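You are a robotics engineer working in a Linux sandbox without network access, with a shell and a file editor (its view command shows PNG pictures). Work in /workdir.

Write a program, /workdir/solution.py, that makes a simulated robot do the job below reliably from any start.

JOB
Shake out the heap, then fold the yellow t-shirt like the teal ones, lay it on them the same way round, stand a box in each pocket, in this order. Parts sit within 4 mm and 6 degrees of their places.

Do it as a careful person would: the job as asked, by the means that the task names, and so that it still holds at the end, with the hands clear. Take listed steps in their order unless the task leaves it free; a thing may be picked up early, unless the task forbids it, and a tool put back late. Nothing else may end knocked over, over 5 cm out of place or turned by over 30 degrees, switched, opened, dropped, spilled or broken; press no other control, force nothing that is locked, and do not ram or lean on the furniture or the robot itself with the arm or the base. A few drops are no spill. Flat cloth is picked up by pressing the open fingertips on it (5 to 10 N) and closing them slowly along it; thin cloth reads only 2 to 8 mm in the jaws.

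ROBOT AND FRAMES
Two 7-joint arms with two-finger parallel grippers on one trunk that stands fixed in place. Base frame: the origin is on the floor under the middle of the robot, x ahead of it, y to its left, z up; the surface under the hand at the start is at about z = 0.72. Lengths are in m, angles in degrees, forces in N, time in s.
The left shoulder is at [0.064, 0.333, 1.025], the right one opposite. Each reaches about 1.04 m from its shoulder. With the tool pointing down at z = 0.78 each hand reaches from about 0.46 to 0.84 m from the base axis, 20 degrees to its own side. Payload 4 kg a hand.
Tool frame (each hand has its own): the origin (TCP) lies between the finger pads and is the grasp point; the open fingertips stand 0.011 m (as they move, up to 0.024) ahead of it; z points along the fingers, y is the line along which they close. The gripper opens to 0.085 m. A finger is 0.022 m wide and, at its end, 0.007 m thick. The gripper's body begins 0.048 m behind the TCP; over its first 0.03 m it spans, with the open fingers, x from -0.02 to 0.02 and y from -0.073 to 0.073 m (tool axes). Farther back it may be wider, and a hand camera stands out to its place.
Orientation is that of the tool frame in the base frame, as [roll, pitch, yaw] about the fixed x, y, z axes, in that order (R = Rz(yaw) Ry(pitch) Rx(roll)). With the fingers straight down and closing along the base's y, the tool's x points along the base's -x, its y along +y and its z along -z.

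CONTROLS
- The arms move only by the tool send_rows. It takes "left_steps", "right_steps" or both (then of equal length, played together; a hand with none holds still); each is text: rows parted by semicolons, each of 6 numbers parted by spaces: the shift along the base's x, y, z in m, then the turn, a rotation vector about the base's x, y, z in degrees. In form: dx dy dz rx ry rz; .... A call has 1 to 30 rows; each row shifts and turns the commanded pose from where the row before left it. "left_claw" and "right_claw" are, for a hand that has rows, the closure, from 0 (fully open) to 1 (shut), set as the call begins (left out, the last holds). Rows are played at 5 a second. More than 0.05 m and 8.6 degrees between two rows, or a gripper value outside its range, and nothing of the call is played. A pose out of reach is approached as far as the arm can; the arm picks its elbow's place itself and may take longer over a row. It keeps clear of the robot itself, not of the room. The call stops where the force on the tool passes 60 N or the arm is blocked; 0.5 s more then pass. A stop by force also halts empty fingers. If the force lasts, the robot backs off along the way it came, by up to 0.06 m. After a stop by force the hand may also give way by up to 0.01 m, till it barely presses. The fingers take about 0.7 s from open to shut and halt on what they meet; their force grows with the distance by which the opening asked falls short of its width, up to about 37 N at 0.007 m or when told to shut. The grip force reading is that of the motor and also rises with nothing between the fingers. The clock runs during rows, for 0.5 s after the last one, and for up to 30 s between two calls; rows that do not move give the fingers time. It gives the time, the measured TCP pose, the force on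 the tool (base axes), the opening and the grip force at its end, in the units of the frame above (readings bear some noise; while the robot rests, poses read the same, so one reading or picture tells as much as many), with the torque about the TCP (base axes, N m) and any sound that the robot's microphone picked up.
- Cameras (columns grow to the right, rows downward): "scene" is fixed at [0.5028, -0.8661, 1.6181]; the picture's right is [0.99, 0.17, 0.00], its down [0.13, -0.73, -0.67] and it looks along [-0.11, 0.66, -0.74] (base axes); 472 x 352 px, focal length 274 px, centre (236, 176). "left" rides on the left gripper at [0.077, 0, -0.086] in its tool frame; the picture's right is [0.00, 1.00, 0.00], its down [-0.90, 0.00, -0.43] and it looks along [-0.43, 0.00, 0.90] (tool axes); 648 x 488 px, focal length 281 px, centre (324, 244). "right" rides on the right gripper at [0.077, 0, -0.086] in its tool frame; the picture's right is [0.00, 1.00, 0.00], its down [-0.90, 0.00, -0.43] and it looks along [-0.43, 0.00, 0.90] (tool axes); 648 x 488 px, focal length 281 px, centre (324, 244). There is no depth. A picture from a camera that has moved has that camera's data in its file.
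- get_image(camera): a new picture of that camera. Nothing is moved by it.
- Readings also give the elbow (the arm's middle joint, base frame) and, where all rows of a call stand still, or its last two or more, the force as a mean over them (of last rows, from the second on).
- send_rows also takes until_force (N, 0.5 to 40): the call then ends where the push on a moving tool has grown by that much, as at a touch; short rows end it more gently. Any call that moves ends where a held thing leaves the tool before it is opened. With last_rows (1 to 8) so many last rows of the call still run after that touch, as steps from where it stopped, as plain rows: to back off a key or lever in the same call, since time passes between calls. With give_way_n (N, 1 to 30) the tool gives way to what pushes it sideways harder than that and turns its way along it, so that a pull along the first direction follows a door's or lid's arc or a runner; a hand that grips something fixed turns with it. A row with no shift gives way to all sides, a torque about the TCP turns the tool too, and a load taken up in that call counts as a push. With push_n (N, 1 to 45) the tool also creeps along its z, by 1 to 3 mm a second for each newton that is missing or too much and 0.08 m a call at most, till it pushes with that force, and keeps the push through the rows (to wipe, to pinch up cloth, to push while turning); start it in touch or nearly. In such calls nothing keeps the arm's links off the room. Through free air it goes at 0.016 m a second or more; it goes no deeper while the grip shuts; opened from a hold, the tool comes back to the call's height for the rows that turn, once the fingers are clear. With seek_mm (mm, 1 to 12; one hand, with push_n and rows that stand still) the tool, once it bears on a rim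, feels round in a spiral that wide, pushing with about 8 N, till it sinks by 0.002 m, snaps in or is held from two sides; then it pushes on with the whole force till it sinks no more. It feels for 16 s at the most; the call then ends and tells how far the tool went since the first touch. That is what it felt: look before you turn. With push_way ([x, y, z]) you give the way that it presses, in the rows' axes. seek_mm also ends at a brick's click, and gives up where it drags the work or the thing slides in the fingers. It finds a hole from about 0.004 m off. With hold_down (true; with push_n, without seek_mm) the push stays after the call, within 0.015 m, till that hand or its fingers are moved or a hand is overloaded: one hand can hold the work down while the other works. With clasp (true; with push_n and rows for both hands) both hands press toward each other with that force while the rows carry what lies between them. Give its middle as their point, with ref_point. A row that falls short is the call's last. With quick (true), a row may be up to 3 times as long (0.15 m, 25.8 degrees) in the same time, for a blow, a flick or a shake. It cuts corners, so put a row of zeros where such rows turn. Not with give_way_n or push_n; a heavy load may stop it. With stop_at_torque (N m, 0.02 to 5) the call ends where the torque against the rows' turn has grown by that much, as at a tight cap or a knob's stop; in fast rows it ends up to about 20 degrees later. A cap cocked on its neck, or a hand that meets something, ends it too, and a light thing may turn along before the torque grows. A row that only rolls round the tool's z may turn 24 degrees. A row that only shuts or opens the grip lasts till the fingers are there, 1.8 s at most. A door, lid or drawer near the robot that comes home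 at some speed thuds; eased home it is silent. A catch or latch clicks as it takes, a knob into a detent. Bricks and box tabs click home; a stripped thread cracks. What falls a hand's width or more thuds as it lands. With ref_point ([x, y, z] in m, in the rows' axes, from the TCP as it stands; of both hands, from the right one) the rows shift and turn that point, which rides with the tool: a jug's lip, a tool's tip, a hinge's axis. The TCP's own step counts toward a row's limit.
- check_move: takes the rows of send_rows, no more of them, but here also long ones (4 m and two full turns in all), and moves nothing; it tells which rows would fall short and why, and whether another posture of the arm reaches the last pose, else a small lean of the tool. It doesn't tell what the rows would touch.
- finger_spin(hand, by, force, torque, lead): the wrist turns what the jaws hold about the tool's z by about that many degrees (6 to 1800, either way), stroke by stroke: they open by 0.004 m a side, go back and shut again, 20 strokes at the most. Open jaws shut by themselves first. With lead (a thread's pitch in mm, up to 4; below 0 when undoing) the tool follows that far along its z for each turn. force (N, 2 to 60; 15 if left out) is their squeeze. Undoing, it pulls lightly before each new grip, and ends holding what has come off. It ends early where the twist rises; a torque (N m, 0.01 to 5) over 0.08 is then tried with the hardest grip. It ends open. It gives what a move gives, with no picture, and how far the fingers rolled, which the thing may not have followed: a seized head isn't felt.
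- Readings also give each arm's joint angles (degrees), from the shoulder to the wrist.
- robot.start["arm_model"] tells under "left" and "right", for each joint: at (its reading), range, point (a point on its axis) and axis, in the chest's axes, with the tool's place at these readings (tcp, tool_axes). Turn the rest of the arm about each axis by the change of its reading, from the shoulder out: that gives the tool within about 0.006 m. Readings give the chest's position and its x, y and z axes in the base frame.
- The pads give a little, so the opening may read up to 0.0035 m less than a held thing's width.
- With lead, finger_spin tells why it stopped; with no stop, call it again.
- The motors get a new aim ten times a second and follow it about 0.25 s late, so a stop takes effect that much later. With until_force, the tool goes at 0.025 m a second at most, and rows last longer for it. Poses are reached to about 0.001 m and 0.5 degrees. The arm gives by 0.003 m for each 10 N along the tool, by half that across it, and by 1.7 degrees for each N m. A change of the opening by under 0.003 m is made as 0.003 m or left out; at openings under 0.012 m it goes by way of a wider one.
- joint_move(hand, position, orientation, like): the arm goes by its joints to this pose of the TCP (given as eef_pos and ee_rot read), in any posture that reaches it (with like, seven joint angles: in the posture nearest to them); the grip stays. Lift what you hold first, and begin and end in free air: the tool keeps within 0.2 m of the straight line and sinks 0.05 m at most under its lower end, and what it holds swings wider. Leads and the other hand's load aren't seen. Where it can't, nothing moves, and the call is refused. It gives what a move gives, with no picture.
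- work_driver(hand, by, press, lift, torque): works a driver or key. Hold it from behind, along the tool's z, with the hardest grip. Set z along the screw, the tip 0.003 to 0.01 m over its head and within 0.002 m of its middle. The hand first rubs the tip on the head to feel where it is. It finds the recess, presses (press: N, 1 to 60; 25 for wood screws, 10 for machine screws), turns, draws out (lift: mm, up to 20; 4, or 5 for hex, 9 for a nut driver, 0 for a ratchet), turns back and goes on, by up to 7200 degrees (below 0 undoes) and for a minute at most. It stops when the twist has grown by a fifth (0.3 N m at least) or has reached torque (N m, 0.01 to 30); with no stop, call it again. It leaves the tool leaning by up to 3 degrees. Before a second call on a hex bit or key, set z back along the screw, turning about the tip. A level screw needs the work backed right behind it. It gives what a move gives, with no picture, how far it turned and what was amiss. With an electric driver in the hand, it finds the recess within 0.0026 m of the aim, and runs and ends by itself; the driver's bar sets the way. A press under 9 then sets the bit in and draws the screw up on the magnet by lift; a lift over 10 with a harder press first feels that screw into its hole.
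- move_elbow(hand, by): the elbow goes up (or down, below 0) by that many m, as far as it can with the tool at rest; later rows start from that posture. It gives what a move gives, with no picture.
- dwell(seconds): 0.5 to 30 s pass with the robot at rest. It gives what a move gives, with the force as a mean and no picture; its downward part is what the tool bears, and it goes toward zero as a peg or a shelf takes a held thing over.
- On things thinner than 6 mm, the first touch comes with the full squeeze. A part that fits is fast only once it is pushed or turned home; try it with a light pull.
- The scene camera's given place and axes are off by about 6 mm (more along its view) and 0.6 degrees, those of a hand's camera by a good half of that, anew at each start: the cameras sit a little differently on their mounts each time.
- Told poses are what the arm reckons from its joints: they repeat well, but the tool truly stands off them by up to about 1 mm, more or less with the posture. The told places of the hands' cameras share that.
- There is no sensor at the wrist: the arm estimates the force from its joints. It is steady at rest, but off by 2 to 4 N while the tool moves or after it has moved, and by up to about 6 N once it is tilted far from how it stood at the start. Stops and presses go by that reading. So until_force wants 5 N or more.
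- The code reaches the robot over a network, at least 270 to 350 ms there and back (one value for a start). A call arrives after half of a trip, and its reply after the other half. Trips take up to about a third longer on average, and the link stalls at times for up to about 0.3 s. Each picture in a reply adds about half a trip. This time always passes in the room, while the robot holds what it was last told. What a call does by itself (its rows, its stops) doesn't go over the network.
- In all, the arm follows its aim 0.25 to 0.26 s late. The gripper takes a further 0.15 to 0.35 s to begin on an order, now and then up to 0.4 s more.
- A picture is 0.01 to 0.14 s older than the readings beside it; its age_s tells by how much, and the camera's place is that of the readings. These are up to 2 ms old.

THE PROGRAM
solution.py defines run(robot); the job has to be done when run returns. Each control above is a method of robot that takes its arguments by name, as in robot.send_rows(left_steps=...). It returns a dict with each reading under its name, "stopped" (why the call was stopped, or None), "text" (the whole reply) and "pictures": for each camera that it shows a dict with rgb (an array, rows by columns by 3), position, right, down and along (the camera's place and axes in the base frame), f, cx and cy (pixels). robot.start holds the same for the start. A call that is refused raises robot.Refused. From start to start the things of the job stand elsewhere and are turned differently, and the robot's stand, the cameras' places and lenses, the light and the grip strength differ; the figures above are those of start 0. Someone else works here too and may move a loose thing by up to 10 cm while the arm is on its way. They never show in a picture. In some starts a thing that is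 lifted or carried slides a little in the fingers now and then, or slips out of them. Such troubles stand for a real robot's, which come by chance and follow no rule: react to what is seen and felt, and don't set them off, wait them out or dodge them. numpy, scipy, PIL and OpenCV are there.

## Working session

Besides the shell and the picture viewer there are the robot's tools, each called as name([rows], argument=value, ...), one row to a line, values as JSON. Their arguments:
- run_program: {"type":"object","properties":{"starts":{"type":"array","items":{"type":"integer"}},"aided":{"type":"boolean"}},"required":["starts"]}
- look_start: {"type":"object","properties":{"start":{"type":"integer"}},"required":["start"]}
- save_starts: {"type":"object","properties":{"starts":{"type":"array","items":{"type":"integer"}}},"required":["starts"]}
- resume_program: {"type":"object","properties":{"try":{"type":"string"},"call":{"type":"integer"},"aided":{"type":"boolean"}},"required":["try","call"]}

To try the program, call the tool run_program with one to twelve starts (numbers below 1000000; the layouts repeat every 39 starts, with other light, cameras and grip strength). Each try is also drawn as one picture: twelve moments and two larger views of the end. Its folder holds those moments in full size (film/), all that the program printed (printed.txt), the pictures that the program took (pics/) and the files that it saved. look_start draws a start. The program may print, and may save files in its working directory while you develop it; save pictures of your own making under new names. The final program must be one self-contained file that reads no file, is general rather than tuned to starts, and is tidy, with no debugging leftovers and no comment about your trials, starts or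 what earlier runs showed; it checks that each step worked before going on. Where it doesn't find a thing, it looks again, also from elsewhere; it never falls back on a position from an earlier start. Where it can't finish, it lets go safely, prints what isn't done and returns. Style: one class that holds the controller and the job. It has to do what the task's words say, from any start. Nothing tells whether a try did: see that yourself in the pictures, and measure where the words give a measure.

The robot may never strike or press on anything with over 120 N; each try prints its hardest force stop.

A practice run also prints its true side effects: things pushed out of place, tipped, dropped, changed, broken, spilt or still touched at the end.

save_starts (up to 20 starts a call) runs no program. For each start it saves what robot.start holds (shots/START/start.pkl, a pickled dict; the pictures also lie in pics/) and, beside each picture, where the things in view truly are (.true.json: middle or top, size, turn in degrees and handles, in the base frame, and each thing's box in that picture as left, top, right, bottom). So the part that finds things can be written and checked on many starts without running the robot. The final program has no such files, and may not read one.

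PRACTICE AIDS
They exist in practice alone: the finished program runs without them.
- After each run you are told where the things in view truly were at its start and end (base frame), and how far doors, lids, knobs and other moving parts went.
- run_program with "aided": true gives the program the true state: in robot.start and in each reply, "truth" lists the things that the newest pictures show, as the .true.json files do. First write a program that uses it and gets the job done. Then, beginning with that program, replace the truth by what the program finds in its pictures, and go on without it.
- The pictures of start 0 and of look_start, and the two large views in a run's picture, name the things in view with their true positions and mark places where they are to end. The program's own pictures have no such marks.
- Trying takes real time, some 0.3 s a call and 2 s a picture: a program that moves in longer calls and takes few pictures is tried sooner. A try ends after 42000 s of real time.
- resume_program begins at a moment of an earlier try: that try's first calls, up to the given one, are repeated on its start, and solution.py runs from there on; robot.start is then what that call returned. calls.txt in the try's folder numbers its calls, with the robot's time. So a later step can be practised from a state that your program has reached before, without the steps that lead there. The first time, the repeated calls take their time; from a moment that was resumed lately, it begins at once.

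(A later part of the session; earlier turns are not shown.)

View /workdir/dev/a.png

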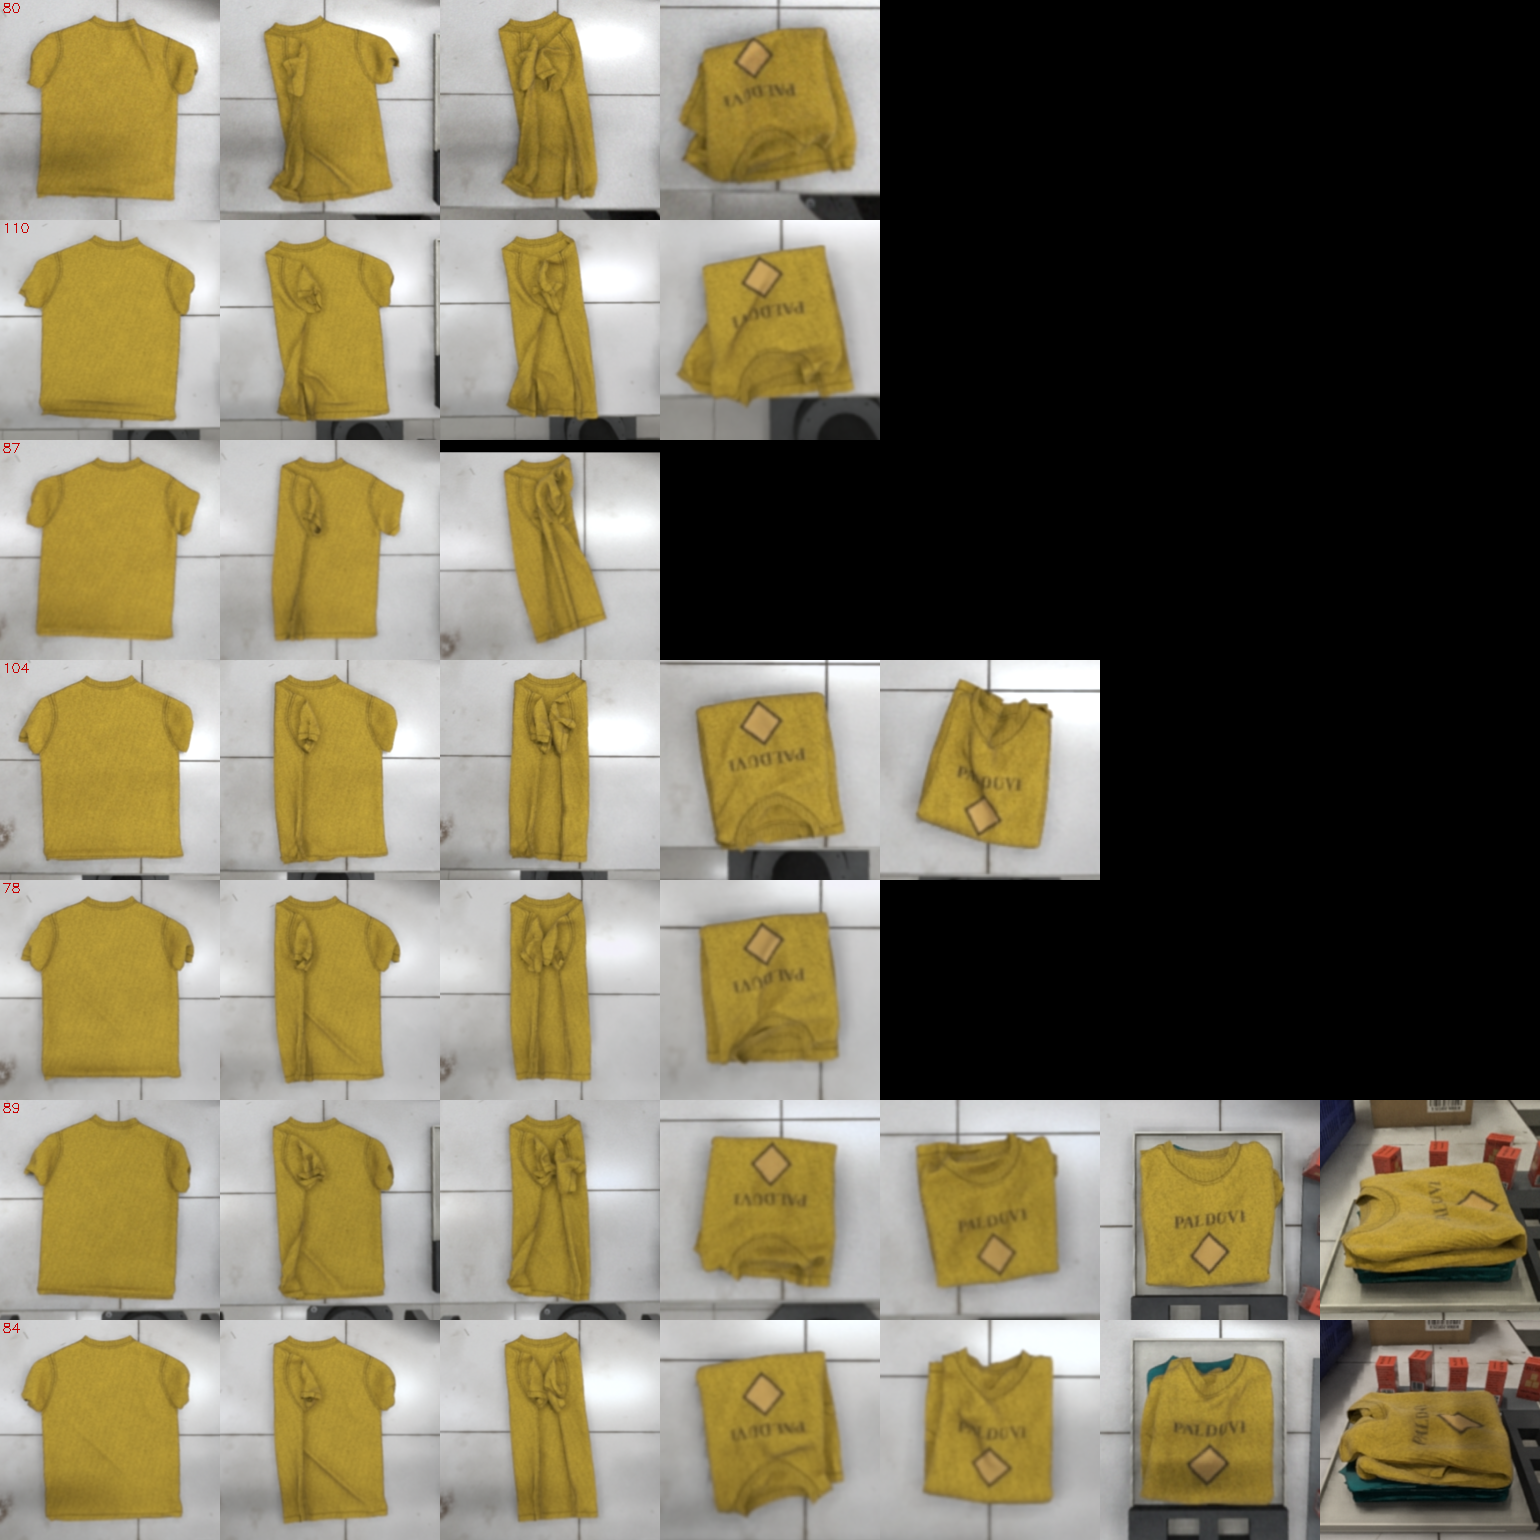

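```bash
cd /workdir/dev; python3 st.py 038 99,80,89,84,87,104,78,110 4 9 185
```

```text
(no output)
```

View /workdir/dev/a.png

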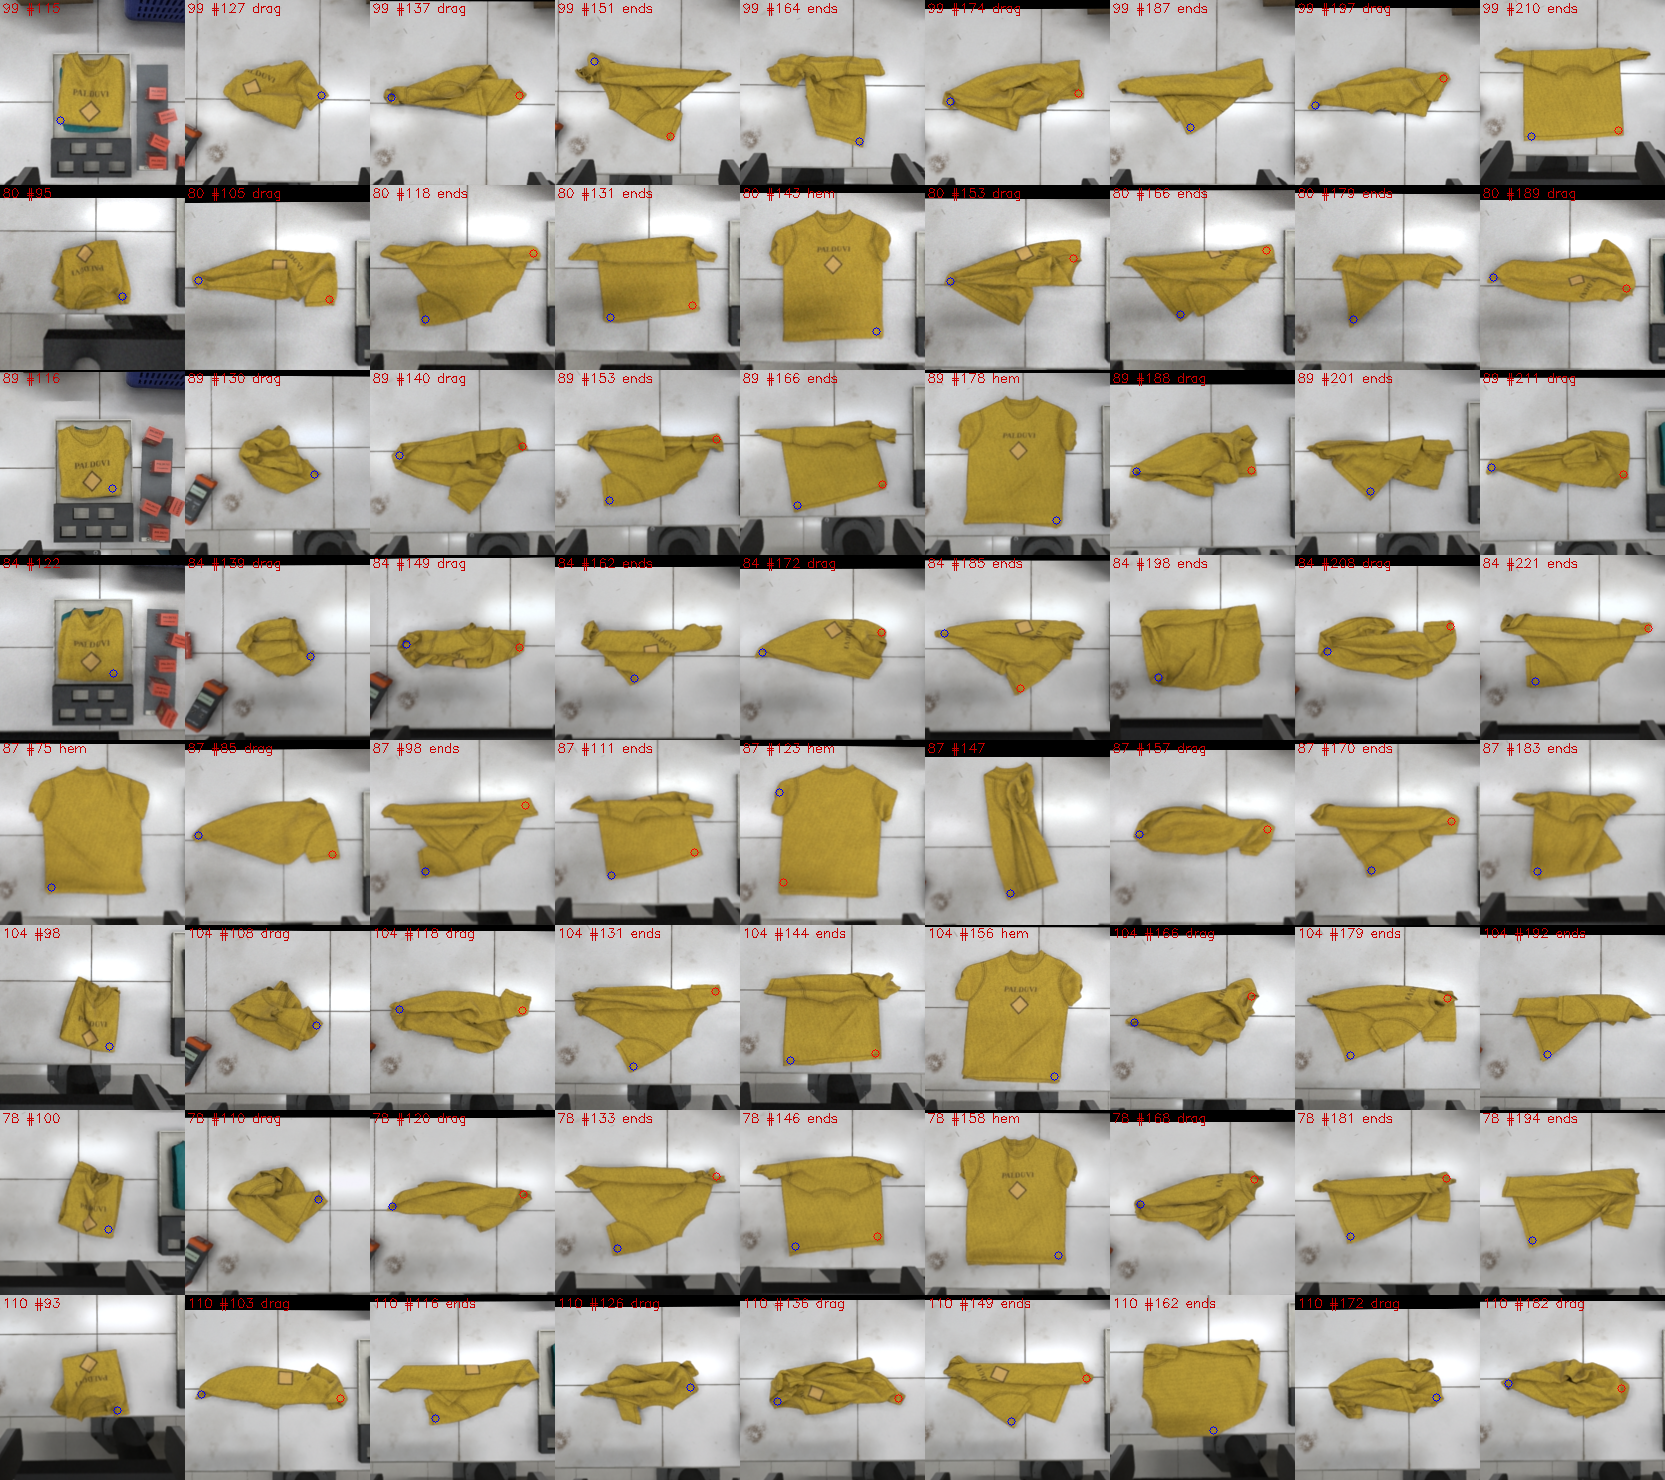

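```bash
cd /workdir; for r in 038_start{99,89,84,87,91,90,104,78,102,94} 033_start{5,7,9,16,26,31,21,27,11,13}; do echo -n "$r "; grep -B3 " spin " runs/$r/log.txt | grep "packet\|spin" | head -2 | sed 's/| [lr] \[.*//; s/.*packet//; s/L=.*//; s/.*spin//' | tr '\n' ' '; grep -A4 " spin " runs/$r/log.txt | grep "packet\|badge\|pic left" | head -3 | sed 's/| [lr] \[.*//; s/.*packet \[[^]]*\]//; s/L=.*//; s/.*badge/b/; s/.*top \([0-9.]*\).*/top \1/' | tr '\n' ' '; echo; done; for s in 80 110 89 91 87; do echo == $s; grep -A9 "flat lack" runs/038_start$s/log.txt | grep "press\|pinched" | head -2 | sed 's/F\[[^]]*\]//g; s/j\[[^]]*\]//g'| cut -c1-170; done
```

```text
038_start99  [ 0.406 -0.109  0.733] 177   [0.3, -0.5, 3.2] top 0.757 b 0.77  8  
038_start89  [0.517 0.169 0.733] 173   [-0.9, -0.1, 4.3] top 0.761 b 0.76  6  
038_start84  [0.346 0.05  0.733] -171   [-1.6, -2.0, 10.3] top 0.762 b 0.58  -1  
038_start87  [0.405 0.168 0.733] 176   [-0.9, -1.5, 9.8] top 0.759 b 0.66  6  
038_start91  [0.408 0.174 0.733] 179   [0.5, -0.9, 8.0] top 0.756 b 0.68  5  
038_start90  [0.404 0.17  0.733] 180   [0.4, -2.2, 9.6] top 0.754 b 0.75  3  
038_start104  [0.397 0.081 0.733] -170   [-0.8, 1.3, 10.9] top 0.763 b 0.52  -16  
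038_start78  [0.411 0.124 0.733] -175   [1.4, 2.1, 11.9] top 0.766 b 0.38 top 0.766 
038_start102  [0.469 0.077 0.733] 179   [-1.5, 0.4, 7.7] top 0.755 b 0.77  5  
038_start94  [0.468 0.129 0.733] 180   [-2.1, 0.9, 4.4] top 0.756 b 0.78  2  
033_start5  [0.483 0.147 0.733] -180   [0.5, -0.7, 8.1] top 0.754 b 0.71  4  
033_start7  [0.328 0.089 0.733] 176   [0.9, -1.0, 9.3] top 0.754 b 0.71  3  
033_start9  [0.405 0.146 0.733] 179   [0.3, 0.9, 3.9] top 0.767 b 0.65  5  
033_start16  [0.425 0.112 0.733] 169   [-1.1, -0.9, 4.9] top 0.759 b 0.68  6  
033_start26  [0.429 0.049 0.733] -175   [-0.4, 0.4, 8.3] top 0.762 b 0.76  -8  
033_start31  [0.365 0.064 0.733] 173   [-0.5, 0.8, 9.9] top 0.756 b 0.58  2  
033_start21  [ 0.404 -0.146  0.733] -178   [0.1, -2.2, 7.3] top 0.759 b 0.77  -2  
033_start27  [0.418 0.133 0.733] -180   [-2.2, -0.1, 7.7] top 0.755 b 0.76  1  
033_start11  [0.513 0.158 0.733] -180   [0.4, -0.2, 5.6] top 0.764 b 0.77  3  
033_start13  [0.439 0.134 0.733] -173   [1.4, 1.2, 9.8] top 0.757 b 0.76  -4  
== 80
#63 t=179 press | l [628, 486, 746, 177, 0, -9]  gap 0.0353  | r [336, 459, 747, -122, 0, -33]  gap 0.0357 
#65 t=187 pinched | l [627, 487, 757, 177, 0, -9]  gap 0.0059  | r [336, 459, 758, -122, 0, -33]  gap 0.0032 
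== 110
#63 t=176 press | l [649, 420, 746, 177, 0, 0]  gap 0.0355  | r [384, 369, 748, -138, 0, -27]  gap 0.0355 
#65 t=182 pinched | l [648, 420, 756, 177, 0, 0]  gap 0.0027  | r [385, 369, 757, -138, 0, -27]  gap 0.0032 
== 89
#63 t=183 press | l [708, 356, 747, 177, 0, 0]  gap 0.0355  | r [442, 321, 747, -153, 0, -30]  gap 0.0347 
#65 t=190 pinched | l [707, 357, 755, 177, 0, 0]  gap 0.0031  | r [442, 322, 758, -153, 0, -30]  gap 0.0035 
== 91
#64 t=186 press | l [634, 347, 747, 178, 0, 0]  gap 0.0357  | r [342, 320, 746, 178, -3, 3]  gap 0.0350 
#66 t=189 pinched | l [633, 347, 755, 178, 0, 0]  gap 0.0027  | r [343, 319, 757, 178, -3, 3]  gap 0.0030 
== 87
#64 t=183 press | l [340, 293, 746, -92, 0, 0]  gap 0.0355  | r [329, 18, 745, 88, 0, 0]  gap 0.0352 
#66 t=191 pinched | l [339, 292, 756, -92, 0, 0]  gap 0.0032  | r [329, 17, 755, 88, 0, 0]  gap 0.0036 
```

```bash
cd /workdir/dev; ls src; wc -l src/*.py; cat src/a_core.py
```

```text
a_core.py
b_cloth.py
c_see.py
d_boxes.py
x1.py
x10.py
x11.py
x2.py
x3.py
x4.py
x5.py
x6.py
x7.py
x8.py
x9.py
z_dev.py
   517 src/a_core.py
   468 src/b_cloth.py
   165 src/c_see.py
   379 src/d_boxes.py
    12 src/x1.py
     3 src/x10.py
     6 src/x11.py
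     5 src/x2.py
     5 src/x3.py
     4 src/x4.py
     7 src/x5.py
    35 src/x6.py
    10 src/x7.py
    13 src/x8.py
     6 src/x9.py
    38 src/z_dev.py
  1673 total
"""Shake out and fold the yellow t-shirt, lay it on the teal pile, stand a box in each pocket."""
from itertools import product
from types import SimpleNamespace

import cv2
import numpy as np
from scipy import ndimage
from scipy.optimize import least_squares
from scipy.spatial.distance import cdist
from scipy.spatial.transform import Rotation

HANDS = ("left", "right")
SIDE = {"left": 1, "right": -1}
OTHER = {"left": "right", "right": "left"}
X, Y, Z = np.eye(3)
TABLE = 0.72

# The robot
SHOULDER = {h: np.array([0.062, 0.332 * SIDE[h], 1.025]) for h in HANDS}
UPPER_ARM, FOREARM, WRIST = 0.4208, 0.3143, 0.3095
ARM_ROOM = 0.145            # between the middle lines of the two arms
CAMERA = np.array([0.077, 0.0, -0.086])
MAX_OPENING = 0.085
TIP = 0.022                 # from the TCP to the ends of nearly shut fingers
FLICK = np.array([-0.04, 0, 0.08, 0, 0, 0])
MOUNT_SPREAD = np.array([0.004] * 3 + [0.005] * 3 + [0.015])
RIGHT_VIEWS = ((0.02, 0, 0.36, 180), (0.02, 0.12, 0.21, 255), (0.08, 0, 0.21, 180), (0.02, -0.1, 0.21, 105))
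LEFT_VIEWS = ((0.1, 0.17, 0.46, 150), (0.1, 0.13, 0.23, 180), (0.02, 0.17, 0.22, 100))    # camera offsets and yaws
CLEAR_ROWS = 285            # below this row a hand camera sees its own fingers

# The shirt
BODY_LENGTH = 0.426
NECK_LINE = np.array([(0, -0.011), (0.025, -0.009), (0.051, 0), (0.094, -0.024), (0.131, -0.04)])
FOLD_LINE = 0.093           # from the shirt's middle to where its sides are turned over
FOLDED = np.array([0.222, 0.183])    # length and width of a folded shirt
BADGE_TO_SHOULDER = 0.165   # from the diamond on the chest up to the shoulders beside the collar
BADGE_TO_HEM = 0.243        # and down to the hem
PILE_TOP = TABLE + 0.046

# The boxes (width, depth, height) and the block of pockets (across it, toward the pile)
BOX, BOX_ROUNDING = np.array([0.048, 0.034, 0.062]), 0.001
POCKET, BLOCK = np.array([0.0506, 0.0365, 0]), np.array([0.25, 0.12, 0])
POCKETS = np.array([(-0.08, 0, 0), (-0.04, 0.057, 0), (0, 0, 0), (0.04, 0.057, 0), (0.08, 0, 0)])
BLOCK_MIDDLE = np.array([0, 0.028, 0])
POCKET_DEPTH, POCKET_RIM = 0.022, TABLE + 0.026
SEATED_TOP = POCKET_RIM - POCKET_DEPTH + BOX[2]
HOVER = POCKET_DEPTH + 0.014        # how far over its place a box is lined up with it
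CLEAR_HEIGHT = TABLE + 0.16         # of the TCP, over all that stands on the tray
CRATE_AHEAD, CRATE_TOP = 0.19, TABLE + 0.28    # from the pile's middle to the crate and the carton behind the tray
SQUEEZE = 0.0045            # by this much the jaws are asked to close on a box, which is easily crushed


class Job:
    """The controller of both arms, the seeing, and the steps of the job."""

    class Failed(Exception):
        """A step did not do what it should."""

    def __init__(self, robot):
        self.robot = robot
        self.now = dict(robot.start)
        self.pile = self.collar = self.block = self.first_block = None
        self.gripping = self.shaken = False
        self.chance = np.random.default_rng(0)
        self.mount = {h: np.zeros(7) for h in HANDS}

    # ------------------------------------------------------------------ geometry

    @staticmethod
    def way(azimuth):
        return np.array([np.cos(np.radians(azimuth)), np.sin(np.radians(azimuth)), 0.0])

    @staticmethod
    def azimuth(v):
        return np.degrees(np.arctan2(v[1], v[0]))

    @staticmethod
    def unit(v):
        return v / np.linalg.norm(v)

    @staticmethod
    def wrap(angle, period=360):
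        return (angle + period / 2) % period - period / 2

    @staticmethod
    def at(point, z):
        return np.array([point[0], point[1], z])

    @staticmethod
    def raised(pose, height):
        return pose + np.r_[height * Z, 0, 0, 0]

    @staticmethod
    def slant(toward, angle):
        """The direction that leans from straight down toward a level direction."""
        return np.sin(np.radians(angle)) * toward - np.cos(np.radians(angle)) * Z

    @staticmethod
    def frame(angles):
        """Tool axes for (yaw, tilt, lean). The jaws close along yaw + 90 degrees; tilt lifts
        that line out of the level, and lean swings the fingertips about it, toward yaw."""
        return Rotation.from_euler("ZXY", np.asarray(angles) * [1, 1, -1], degrees=True).as_matrix() * [-1, 1, -1]

    @staticmethod
    def as_pose(tcp, axes):
        """The TCP and the tool's axes as x, y, z, yaw, tilt, lean."""
        angles = np.arctan2([-axes[0, 1], axes[2, 1], -axes[2, 0]], [axes[1, 1], np.hypot(*axes[:2, 1]), -axes[2, 2]])
        return np.r_[tcp, np.degrees(angles)]

    @staticmethod
    def finger_drop(axes, opening):
        """How far the lowest corner of the fingertips lies under the TCP."""
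        ahead = 0.0235 - 0.0125 * (opening / MAX_OPENING) ** 2.6
        return -axes[..., 2, 2] * ahead + abs(axes[..., 2, 0]) * 0.011 + abs(axes[..., 2, 1]) * (opening / 2 + 0.004)

    @staticmethod
    def limbs(hand, tcp, axes):
        """The elbow and the wrist as seen from the shoulder, with the elbow up."""
        wrist = tcp - WRIST * axes[..., 2] - SHOULDER[hand]
        distance = np.linalg.norm(wrist, axis=-1, keepdims=True)
        out = wrist / distance
        up = Z - out * out[..., 2:]
        up /= np.linalg.norm(up, axis=-1, keepdims=True) + 1e-9
        span = np.clip(distance, 0.15, UPPER_ARM + FOREARM - 1e-4)
        foot = (UPPER_ARM ** 2 - FOREARM ** 2 + span ** 2) / (2 * span)
        return out * foot + up * np.sqrt(UPPER_ARM ** 2 - foot ** 2), wrist

    def posture(self, hand, tcp, axes):
        """Shoulder-to-wrist distance, wrist bend and wrist roll."""
        def in_tool(v):
            return np.moveaxis((v[..., None, :] @ axes)[..., 0, :], -1, 0)

        elbow, wrist = self.limbs(hand, tcp, axes)
        x, y, z = in_tool(wrist - elbow)
        bend = np.degrees(np.arctan2(np.hypot(x, y), z))
        roll = np.arctan2(-y, x) * (bend > 32)
        twist = np.arctan2(-in_tool(wrist * [1, 1, 0])[1], in_tool(np.cross(wrist, Z))[1])
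        return np.linalg.norm(wrist, axis=-1), bend, np.degrees(np.where(abs(roll) > abs(twist), roll, twist))

    def rearing(self, hand, tcp, axes):
        """Zero unless the upper arm stands nearly upright, where the shoulder is apt to turn over."""
        elbow, wrist = self.limbs(hand, tcp, axes)
        ahead = (elbow * wrist)[..., :2].sum(-1) / np.linalg.norm(wrist[..., :2], axis=-1)
        return 1000 * np.maximum(0.1 - ahead, 0)

    def crowding(self, hand, tcp, axes, rival):
        """Zero where the arm keeps clear of the other one, whose hand has the pose `rival`."""
        def arm(h, tcp, axes):
            elbow, wrist = self.limbs(h, tcp, axes)
            joints = [0.4 * elbow, elbow, wrist, wrist + 0.25 * axes[..., 2]]
            return SHOULDER[h] + np.concatenate([np.linspace(a, b, 5, False) for a, b in zip(joints, joints[1:])])

        own, other = arm(hand, tcp, axes), arm(OTHER[hand], rival[:3], self.frame(rival[3:]))
        apart = cdist(own.reshape(-1, 3), other).min(1).reshape(own.shape[:-1]).min(0)
        return 1000 * np.maximum(ARM_ROOM - apart, 0)

    def strain(self, hand, tcp, axes):
        """Zero where the arm reaches the pose with room to spare, clear of the table, of the
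        robot's trunk and of the tall things that stand behind the tray and to its right."""
        distance, bend, roll = self.posture(hand, tcp, axes)
        camera, wrist = tcp + axes @ CAMERA, tcp - WRIST * axes[..., 2]
        excess = [1000 * (distance - 0.708), 1000 * (0.262 - distance), 3 * (bend - 108), abs(roll) - 160,
                  1000 * (TABLE + 0.052 - camera[..., 2]), 1000 * ([0.24, 0.52, 1.2] - abs(wrist)).min(-1)]
        if self.pile is not None:
            for point in (camera, wrist):
                excess.append(1000 * ((point - self.pile - [0.165, 0.3, 0.06]) * [1, -1, 1]).min(-1))
                excess.append(1000 * (self.pile[1] - 0.44 - point[..., 1]))
        return sum(np.maximum(e, 0) for e in excess)

    def fit(self, hand, place, wish, yaw, level=False, rival=None):
        """The pose with the fingertips at place that leans from the wished finger direction no more than
        the arm's reach demands, and its cost. With level, the jaws keep the wish's own tilt if they can."""
        tilt, lean = (g.ravel() for g in np.meshgrid(np.arange(-60, 61, 3.0), np.arange(-66, 67, 3.0)))
        angles = np.c_[np.full_like(tilt, yaw), tilt, lean]
        axes = self.frame(angles)
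        tcp = place - TIP * axes[..., 2]
        tcp[:, 2] = place[2] + self.finger_drop(axes, 0)
        cost = np.degrees(np.arccos(np.clip(axes[..., 2] @ self.unit(wish), -1, 1))) + 100 * self.strain(hand, tcp, axes)
        if level:
            cost += 30 * abs(tilt - 3 * round(np.degrees(np.arcsin(self.unit(wish) @ self.way(yaw + 90))) / 3))
        if rival is not None:
            cost += 6 * self.crowding(hand, tcp, axes, rival)
        k = np.argmin(cost)
        return np.r_[tcp[k], angles[k]], cost[k] + 0.05 * abs(self.posture(hand, tcp[k], axes[k])[2])

    def plan(self, hand, points, closing, slack=0, camera=None, flip=False, rivals=None):
        """Poses that take the fingertips through points of (place, wished finger direction[, turn]).
        The jaws close along the azimuth `closing`, give or take `slack`; `camera` is its better side.
        Where the cloth is flipped, jaws that begin askew end askew the other way.
        Rivals are the other hand's poses at the same moments."""
        options = []
        for offset in np.arange(-slack, slack + 1, 15.0):
            for yaw in (closing + offset - 90, closing + offset + 90):
                yaws = np.linspace(yaw, yaw - 2 * offset * flip, len(points))
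                poses, costs = zip(*(self.fit(hand, place, wish, yaws[i] + sum(turn), i == 0, rivals and rivals[i])
                                     for i, (place, wish, *turn) in enumerate(points)))
                wrong_side = camera is not None and self.way(yaw) @ camera > 0
                between = np.linspace(poses[:-1] or poses, poses[1:] or poses, 6)
                strain = self.strain(hand, between[..., :3], self.frame(between[..., 3:].reshape(-1, 3)).reshape(6, -1, 3, 3))
                options.append((np.mean(costs) + 2 * strain.max() + 0.5 * abs(offset) + 300 * wrong_side, list(poses)))
        return min(options, key=lambda option: option[0])[1]

    def view_pose(self, hand, target, distance, slope=12):
        """The pose from which the hand's camera sees the target in the clear part of its picture."""
        options = []
        for more in range(-24, 40, 3):
            heading = self.azimuth(target - SHOULDER[hand]) * np.clip(more / 9, 0, 1)
            angles = np.array([heading + 180, 0, -(slope + more + 10)])
            axes = self.frame(angles)
            tcp = target - distance * self.slant(self.way(heading), slope + more) - axes @ CAMERA
            cost = 100 * self.strain(hand, tcp, axes) + self.rearing(hand, tcp, axes) + abs(more)
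            options.append((cost, np.r_[tcp, angles]))
        return min(options, key=lambda option: option[0])[1]

    # ------------------------------------------------------------------ moving

    def pose(self, hand):
        """The hand's pose as x, y, z, yaw, tilt, lean."""
        axes = Rotation.from_euler("xyz", self.now[hand + "_ee_rot"], degrees=True).as_matrix()
        return self.as_pose(self.now[hand + "_eef_pos"], axes)

    def shifted(self, hand, shift):
        return self.pose(hand) + np.r_[shift, 0, 0, 0]

    def eased(self, hand, shift, pose=None):
        """A pose, or the hand's own, shifted and leaning a little where the arm would otherwise run out of reach."""
        pose = (self.pose(hand) if pose is None else pose) + np.r_[shift, 0, 0, 0]
        axes = self.frame(pose[3:])
        if self.strain(hand, pose[:3], axes) < 8:
            return pose
        place = self.at(pose[:3] + TIP * axes[:, 2], pose[2] - self.finger_drop(axes, 0))
        return self.fit(hand, place, axes[:, 2], pose[3], rival=self.pose(OTHER[hand]))[0]

    def fingertips(self, hand):
        pose = self.pose(hand)
        return pose[:3] + TIP * self.frame(pose[3:])[:, 2]

    def gap(self, hand):
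        return self.now[hand + "_finger_gap"]

    def unwound(self, hand, pose):
        """The same pose with its yaw within the wrist's one turn."""
        pose = np.array(pose, float)
        wrist = pose[:3] - WRIST * self.frame(pose[3:])[:, 2]
        neutral = 180 + np.clip(self.azimuth(wrist - SHOULDER[hand]), -100, 100)
        pose[3] = neutral + self.wrap(pose[3] - neutral)
        return pose

    def send(self, rows, openings=None, **options):
        """Plays rows of any number. Returns why they were stopped, or None."""
        claws = {h + "_claw": float(np.clip(1 - w / MAX_OPENING, 0, 1)) for h, w in (openings or {}).items()}
        for first in range(0, len(next(iter(rows.values()))), 30):
            steps = {h + "_steps": ";".join(" ".join(f"{v:.5f}" for v in row) for row in r[first:first + 30])
                     for h, r in rows.items()}
            self.now.update(self.robot.send_rows(**steps, **claws, **options))
            if self.now["stopped"]:
                break
        return self.now["stopped"]

    def move(self, ways, openings=None, step=0.045, rest=0, **options):
        """Takes the hands through their lists of poses together, in straight lines."""
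        tracks = {h: [self.unwound(h, self.pose(h))] for h in ways}
        for goals in zip(*ways.values()):
            count, excess = 0, 1
            while excess >= 1:
                count = int(max(count, 1) * excess) + (count > 0)
                legs = {h: self.line(h, tracks[h][-1], self.unwound(h, goal), count) for h, goal in zip(ways, goals)}
                excess = max(self.row_size(change, step) for leg in legs.values() for change in np.diff(leg, axis=0))
            for h, leg in legs.items():
                tracks[h] += list(leg[1:])
        rows = {}
        for h, track in tracks.items():
            track = np.array(track + track[-1:] * rest)
            turned = Rotation.from_matrix(self.frame(track[:, 3:]))
            rows[h] = np.c_[np.diff(track[:, :3], axis=0), (turned[1:] * turned[:-1].inv()).as_rotvec(degrees=True)]
        return self.send(rows, openings, **options)

    def line(self, hand, start, end, count):
        """Poses in even steps from start to end, bent where the arm would be stretched straight or folded shut."""
        poses = np.linspace(start, end, count + 1)
        wrist = poses[:, :3] - WRIST * self.frame(poses[:, 3:])[..., 2] - SHOULDER[hand]
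        ends = np.linalg.norm(wrist[[0, -1]], axis=1)
        limits = min(0.265, *ends), max(UPPER_ARM + FOREARM - 0.012, ends[0])
        least, most = (np.sqrt(np.maximum(limit ** 2 - wrist[:, 2:] ** 2, 0)) for limit in limits)
        out = np.linalg.norm(wrist[:, :2], axis=1, keepdims=True)
        poses[:, :2] += wrist[:, :2] * (np.clip(out, least, np.maximum(most, 0.1)) / out - 1)
        return poses

    @staticmethod
    def row_size(change, step):
        """Below one where a change of pose is small enough for one row."""
        yaw, tilt, lean = abs(change[3:])
        return max(np.linalg.norm(change[:3]) / step, np.hypot(tilt, yaw + lean) / 8.2)

    def go(self, ways, openings=None, **options):
        """A move that has to get through. Cloth that comes away from open fingers does not end it."""
        stopped = self.move(ways, openings, **options)
        if stopped and "left the tool" in stopped and not (self.gripping or any(self.holds(h) for h in ways)):
            stopped = self.move({h: way[-1:] for h, way in ways.items()}, openings, **options)
        if stopped:
            raise self.Failed(f"a move was stopped: {stopped}")

    def jaws(self, openings, rows=1):
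        self.send({h: np.zeros((rows, 6)) for h in openings}, openings)

    def swing_to(self, hand, pose):
        """Goes to a pose by the joints, ending with the elbow up and the wrist unwound."""
        axes = self.frame(pose[3:])
        _, bend, roll = self.posture(hand, pose[:3], axes)
        heading = self.azimuth(pose[:3] - WRIST * axes[:, 2] - SHOULDER[hand])
        like = [-SIDE[hand] * heading, 35, 0, 80, 0, bend, SIDE[hand] * roll]
        try:
            self.now.update(self.robot.joint_move(
                hand=hand, position=pose[:3].tolist(), like=[float(v) for v in like],
                orientation=Rotation.from_matrix(axes).as_euler("xyz", degrees=True).tolist()))
        except self.robot.Refused:
            self.go({hand: [pose]})

    def stand(self, poses):
        """Takes empty hands to poses in free air, and puts right a wrist or an elbow that has turned over."""
        self.move({h: [pose] for h, pose in poses.items()}, dict.fromkeys(poses, MAX_OPENING))
        for h, pose in poses.items():
            joints = self.wrap(np.array(self.now[h + "_joint angles"]))
            if max(abs(joints[[2, 4]])) > 60 or joints[5] < 0 or np.linalg.norm((self.pose(h) - pose)[:3]) > 0.02:
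                print("reset", h, joints.round())
                self.swing_to(h, pose)

    # ------------------------------------------------------------------ seeing

    def picture(self, camera):
        """A new picture, with its colours measured against the pale table."""
        picture = SimpleNamespace(**self.robot.get_image(camera=camera)["pictures"][camera])
        return self.remounted(self.balanced(picture), self.mount[camera])

    @staticmethod
    def balanced(picture):
        for name in ("position", "right", "down", "along"):
            setattr(picture, name, np.array(getattr(picture, name), float))
        colour = cv2.GaussianBlur(np.asarray(picture.rgb, np.float32), (0, 0), 0.7) + 4
        sample = colour[:CLEAR_ROWS:4, ::4].reshape(-1, 3)
        pale = (sample.max(1) < 1.35 * sample.min(1)) & (sample.mean(1) >= np.percentile(sample.mean(1), 60))
        picture.colour = colour / np.median(sample[pale] if pale.any() else sample, axis=0)
        red, green, blue = cv2.split(picture.colour)
        redness = np.maximum(red - green - 0.5 * abs(green - blue), 0)
        orange = ndimage.binary_fill_holes(redness > 0.1)
        inner = ndimage.binary_erosion(orange, iterations=2)
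        border = ndimage.distance_transform_edt(inner, return_distances=False, return_indices=True)
        picture.unprinted = np.where(inner, ndimage.maximum_filter(redness, 3)[tuple(border)], redness)
        picture.brightness, picture.redness, picture.orange = green, redness, np.float32(orange)
        picture.glare = np.float32((green > 1.12) | (colour[..., 0] > 252) | (green > 0.85) & (redness > 0.02))
        return picture

    @staticmethod
    def remounted(picture, change):
        """The picture with its camera shifted (m) and turned (rad) in its own axes, and its lens rescaled."""
        axes = np.c_[picture.right, picture.down, picture.along]
        moved = SimpleNamespace(**vars(picture))
        moved.position = picture.position + axes @ change[:3]
        moved.right, moved.down, moved.along = (axes @ Rotation.from_rotvec(change[3:6]).as_matrix()).T
        moved.f = picture.f * (1 + change[6])
        return moved

    @staticmethod
    def project(picture, points):
        """Columns and rows at which points appear."""
        ray = points - picture.position
        depth = np.maximum(ray @ picture.along, 1e-3)
        return np.stack([ray @ picture.right / depth * picture.f + picture.cx - 0.5,
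                         ray @ picture.down / depth * picture.f + picture.cy - 0.5], -1)

    def sample(self, picture, points):
        """The colours at a grid of points; black outside the picture."""
        pixels = self.project(picture, points).astype(np.float32)
        return cv2.remap(picture.colour, pixels[..., 0], pixels[..., 1], cv2.INTER_LINEAR)

    def top_view(self, picture, centre, half, cell=0.002):
        """The picture as seen from straight above, on the level of centre: (points, colours)."""
        ticks = np.arange(-half, half, cell)
        points = centre + ticks[:, None, None] * X + ticks[None, :, None] * Y
        return points, self.sample(picture, points)

    @staticmethod
    def is_yellow(c):
        return (c[..., 2] < 0.62 * c[..., 1]) & (c[..., 0] > 1.03 * c[..., 1]) & (c[..., 0] < 1.45 * c[..., 1])

    @staticmethod
    def is_teal(c):
        return (c[..., 0] < 0.62 * c[..., 1]) & (abs(c[..., 2] - 1.05 * c[..., 1]) < 0.13 * c[..., 1])

    def patch(self, picture, test, centre, half=0.5, least=0.008):
        """The largest patch of a colour on the level of centre, or None."""
        cell = 0.002
        points, colour = self.top_view(picture, centre, half, cell)
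        mask = ndimage.binary_opening(ndimage.binary_closing(test(colour), iterations=2), iterations=1)
        labels, count = ndimage.label(ndimage.binary_fill_holes(mask))
        if count == 0:
            return None
        mask = labels == 1 + np.argmax(np.bincount(labels.ravel())[1:])
        if mask.sum() * cell ** 2 < least:
            return None
        rim = cv2.findContours(mask.astype(np.uint8), cv2.RETR_EXTERNAL, cv2.CHAIN_APPROX_NONE)[0][0][:, 0]
        outline = self.resampled(points[rim[:, 1], rim[:, 0]], cell)
        pixels = self.project(picture, outline)
        whole = pixels.min() > 5 and pixels[:, 0].max() < 2 * picture.cx - 5 and pixels[:, 1].max() < CLEAR_ROWS + 5
        return SimpleNamespace(picture=picture, points=points[mask], colour=colour[mask], outline=outline, whole=whole,
                               centre=points[mask].mean(0), area=mask.sum() * cell ** 2)

    @staticmethod
    def resampled(outline, spacing):
        """A closed outline, smoothed, anticlockwise, with evenly spaced points."""
        outline = ndimage.gaussian_filter1d(outline, 1.0, axis=0, mode="wrap")
        if np.cross(outline, np.roll(outline, -1, axis=0))[:, 2].sum() < 0:
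            outline = outline[::-1]
        closed = np.vstack([outline, outline[:1]])
        run = np.r_[0, np.cumsum(np.linalg.norm(np.diff(closed, axis=0), axis=1))]
        ticks = np.arange(0, run[-1], spacing)
        return np.stack([np.interp(ticks, run, closed[:, k]) for k in range(3)], -1)

    @staticmethod
    def corners(patch, arm=0.024, bluntest=140):
        """The outline's outward corners: where, how sharp, and which way is inward."""
        outline, k = patch.outline, int(arm / 0.002)
        back, ahead = np.roll(outline, k, axis=0) - outline, np.roll(outline, -k, axis=0) - outline
        angle = np.degrees(np.arctan2(np.cross(ahead, back)[:, 2], (ahead * back).sum(1))) % 360
        peaks = (angle <= ndimage.minimum_filter1d(angle, 2 * k + 1, mode="wrap")) & (angle < bluntest)
        inward = (back + ahead) / (np.linalg.norm(back + ahead, axis=1, keepdims=True) + 1e-9)
        return [SimpleNamespace(index=i, place=outline[i], angle=angle[i], inward=inward[i])
                for i in np.flatnonzero(peaks)]

    def find_hem(self, shirt):
        """The shirt's frame from its hem, a straight edge between two straight sides, or None."""
        outline, hems = np.vstack([shirt.outline] * 3), []
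        for a, b, side in product(*[self.corners(shirt, arm=0.04, bluntest=135)] * 2, (90, 45)):
            i = a.index + len(shirt.outline)
            j = i + (b.index - a.index) % len(shirt.outline)
            if not 0.22 < np.linalg.norm(b.place - a.place) < 0.345 or j - i > 190:
                continue
            edges = [self.fit_line(e) for e in (outline[i - side:i - 15], outline[i + 20:j - 20], outline[j + 15:j + side])]
            first, hem, second = edges
            if max(abs(first.way @ hem.way), abs(second.way @ hem.way)) > 0.45 or first.way @ second.way > -0.88:
                continue
            ends = [self.crossing(first, hem), self.crossing(second, hem)]
            rough = max(e.rough for e in edges)
            if rough < 0.008 and 0.265 < np.linalg.norm(ends[1] - ends[0]) < 0.35:
                up = self.unit(second.way - first.way)
                hems.append(SimpleNamespace(
                    ends=ends, origin=np.mean(ends, axis=0), up=up, across=np.cross(Z, up), skew=abs(up @ hem.way),
                    missing=max(np.linalg.norm(outline - end, axis=1).min() for end in ends), doubt=rough - 0.0002 * side))
        return min(hems, key=lambda hem: hem.doubt, default=None)

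    def find_neck(self, shirt):
        """The shirt's frame from its neckline, a hollow between two sloping shoulders, or None."""
        tips, count = self.corners(shirt, arm=0.016, bluntest=155), len(shirt.outline)
        necks = []
        for a, b in zip(tips, tips[1:] + tips[:1]):
            run = (b.index - a.index) % count
            if not 0.082 < np.linalg.norm(b.place - a.place) < 0.118 or run > 64:
                continue
            across = self.unit(b.place - a.place)
            neck = SimpleNamespace(origin=(a.place + b.place) / 2, across=across, up=np.cross(across, Z),
                                   line=shirt.outline[(a.index + np.arange(-70, run + 71)) % count])
            u, v = self.local(neck.line[50:-50], neck)
            misfit = v - np.interp(abs(u), *NECK_LINE.T)
            neck.rough = np.std(misfit - np.polyfit(u, misfit, 1)[0] * u)
            if neck.rough < 0.006 and v[len(v) // 2] < -0.004 and abs(self.local(shirt.centre, neck)[0]) < 0.05:
                necks.append(neck)
        return min(necks, key=lambda n: n.rough, default=None)

    @staticmethod
    def fit_line(points):
        middle = points.mean(0)
        way = np.linalg.svd(points - middle, full_matrices=False)[2][0]
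        way = way * np.sign(way @ (points[-1] - points[0]))
        return SimpleNamespace(middle=middle, way=way, rough=abs((points - middle) @ np.cross(Z, way)).max())

    @staticmethod
    def crossing(a, b):
        normal = np.cross(Z, b.way)
        return a.middle + a.way * ((b.middle - a.middle) @ normal) / (a.way @ normal)

    @staticmethod
    def local(points, frame):
        """Points as (across, up) in the shirt's frame."""
        return (points - frame.origin) @ frame.across, (points - frame.origin) @ frame.up

    def body_cover(self, shirt, hem):
        """The share of a flat shirt's body that the patch covers, on its poorer side."""
        u, v = self.local(shirt.points, hem)
        inside = (abs(u) < 0.15) & (v > 0.01) & (v < np.minimum(0.41, 0.44 - 0.4 * abs(u)))
        whole = 0.075 * 0.40 + 0.075 * 0.385
        return min((inside & (u * side > 0)).sum() for side in (1, -1)) * 0.002 ** 2 / whole

    def print_share(self, shirt, frame, low, high):
        """The share of a band down the shirt's middle that is printed rather than plain."""
        u, v = self.local(shirt.points, frame)
        band = shirt.colour[(abs(u) < 0.06) & (v > low) & (v < high)]
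        if len(band) == 0:
            return 0.0
        blueness = band[:, 2] / band[:, 1]
        return float(np.mean(blueness > np.median(blueness) + 0.1))

    def find_badge(self, shirt, frame):
        """Where the diamond lies on a folded shirt, as (across, up), or None unless it and the lettering show."""
        def marks(image):
            return np.float32(ndimage.gaussian_filter(image, 1.5) - ndimage.gaussian_filter(image, 7))

        ticks = np.arange(-120, 121) / 1000
        green = self.sample(shirt.picture, frame.origin + ticks[:, None, None] * frame.up + ticks[:, None] * frame.across)[..., 1]
        darkness, matches = marks(-np.log(green + 0.05)), []
        for turn in range(-10, 11, 5):
            v, u = np.tensordot(self.upright(turn)[:2, :2], np.mgrid[-15:66, -60:61], 1)
            pattern = (abs(abs(u) + abs(v) - 28) < 2.5) + 0.35 * ((abs(u) < 52) & (abs(v - 50) < 8))
            _, score, _, (column, row) = cv2.minMaxLoc(cv2.matchTemplate(darkness, marks(pattern), cv2.TM_CCOEFF_NORMED))
            matches.append((score, ticks[column + 60], ticks[row + 15]))
        score, *place = max(matches)
        self.note(f"badge {score:.2f}")
        return place if score > 0.45 else None
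```

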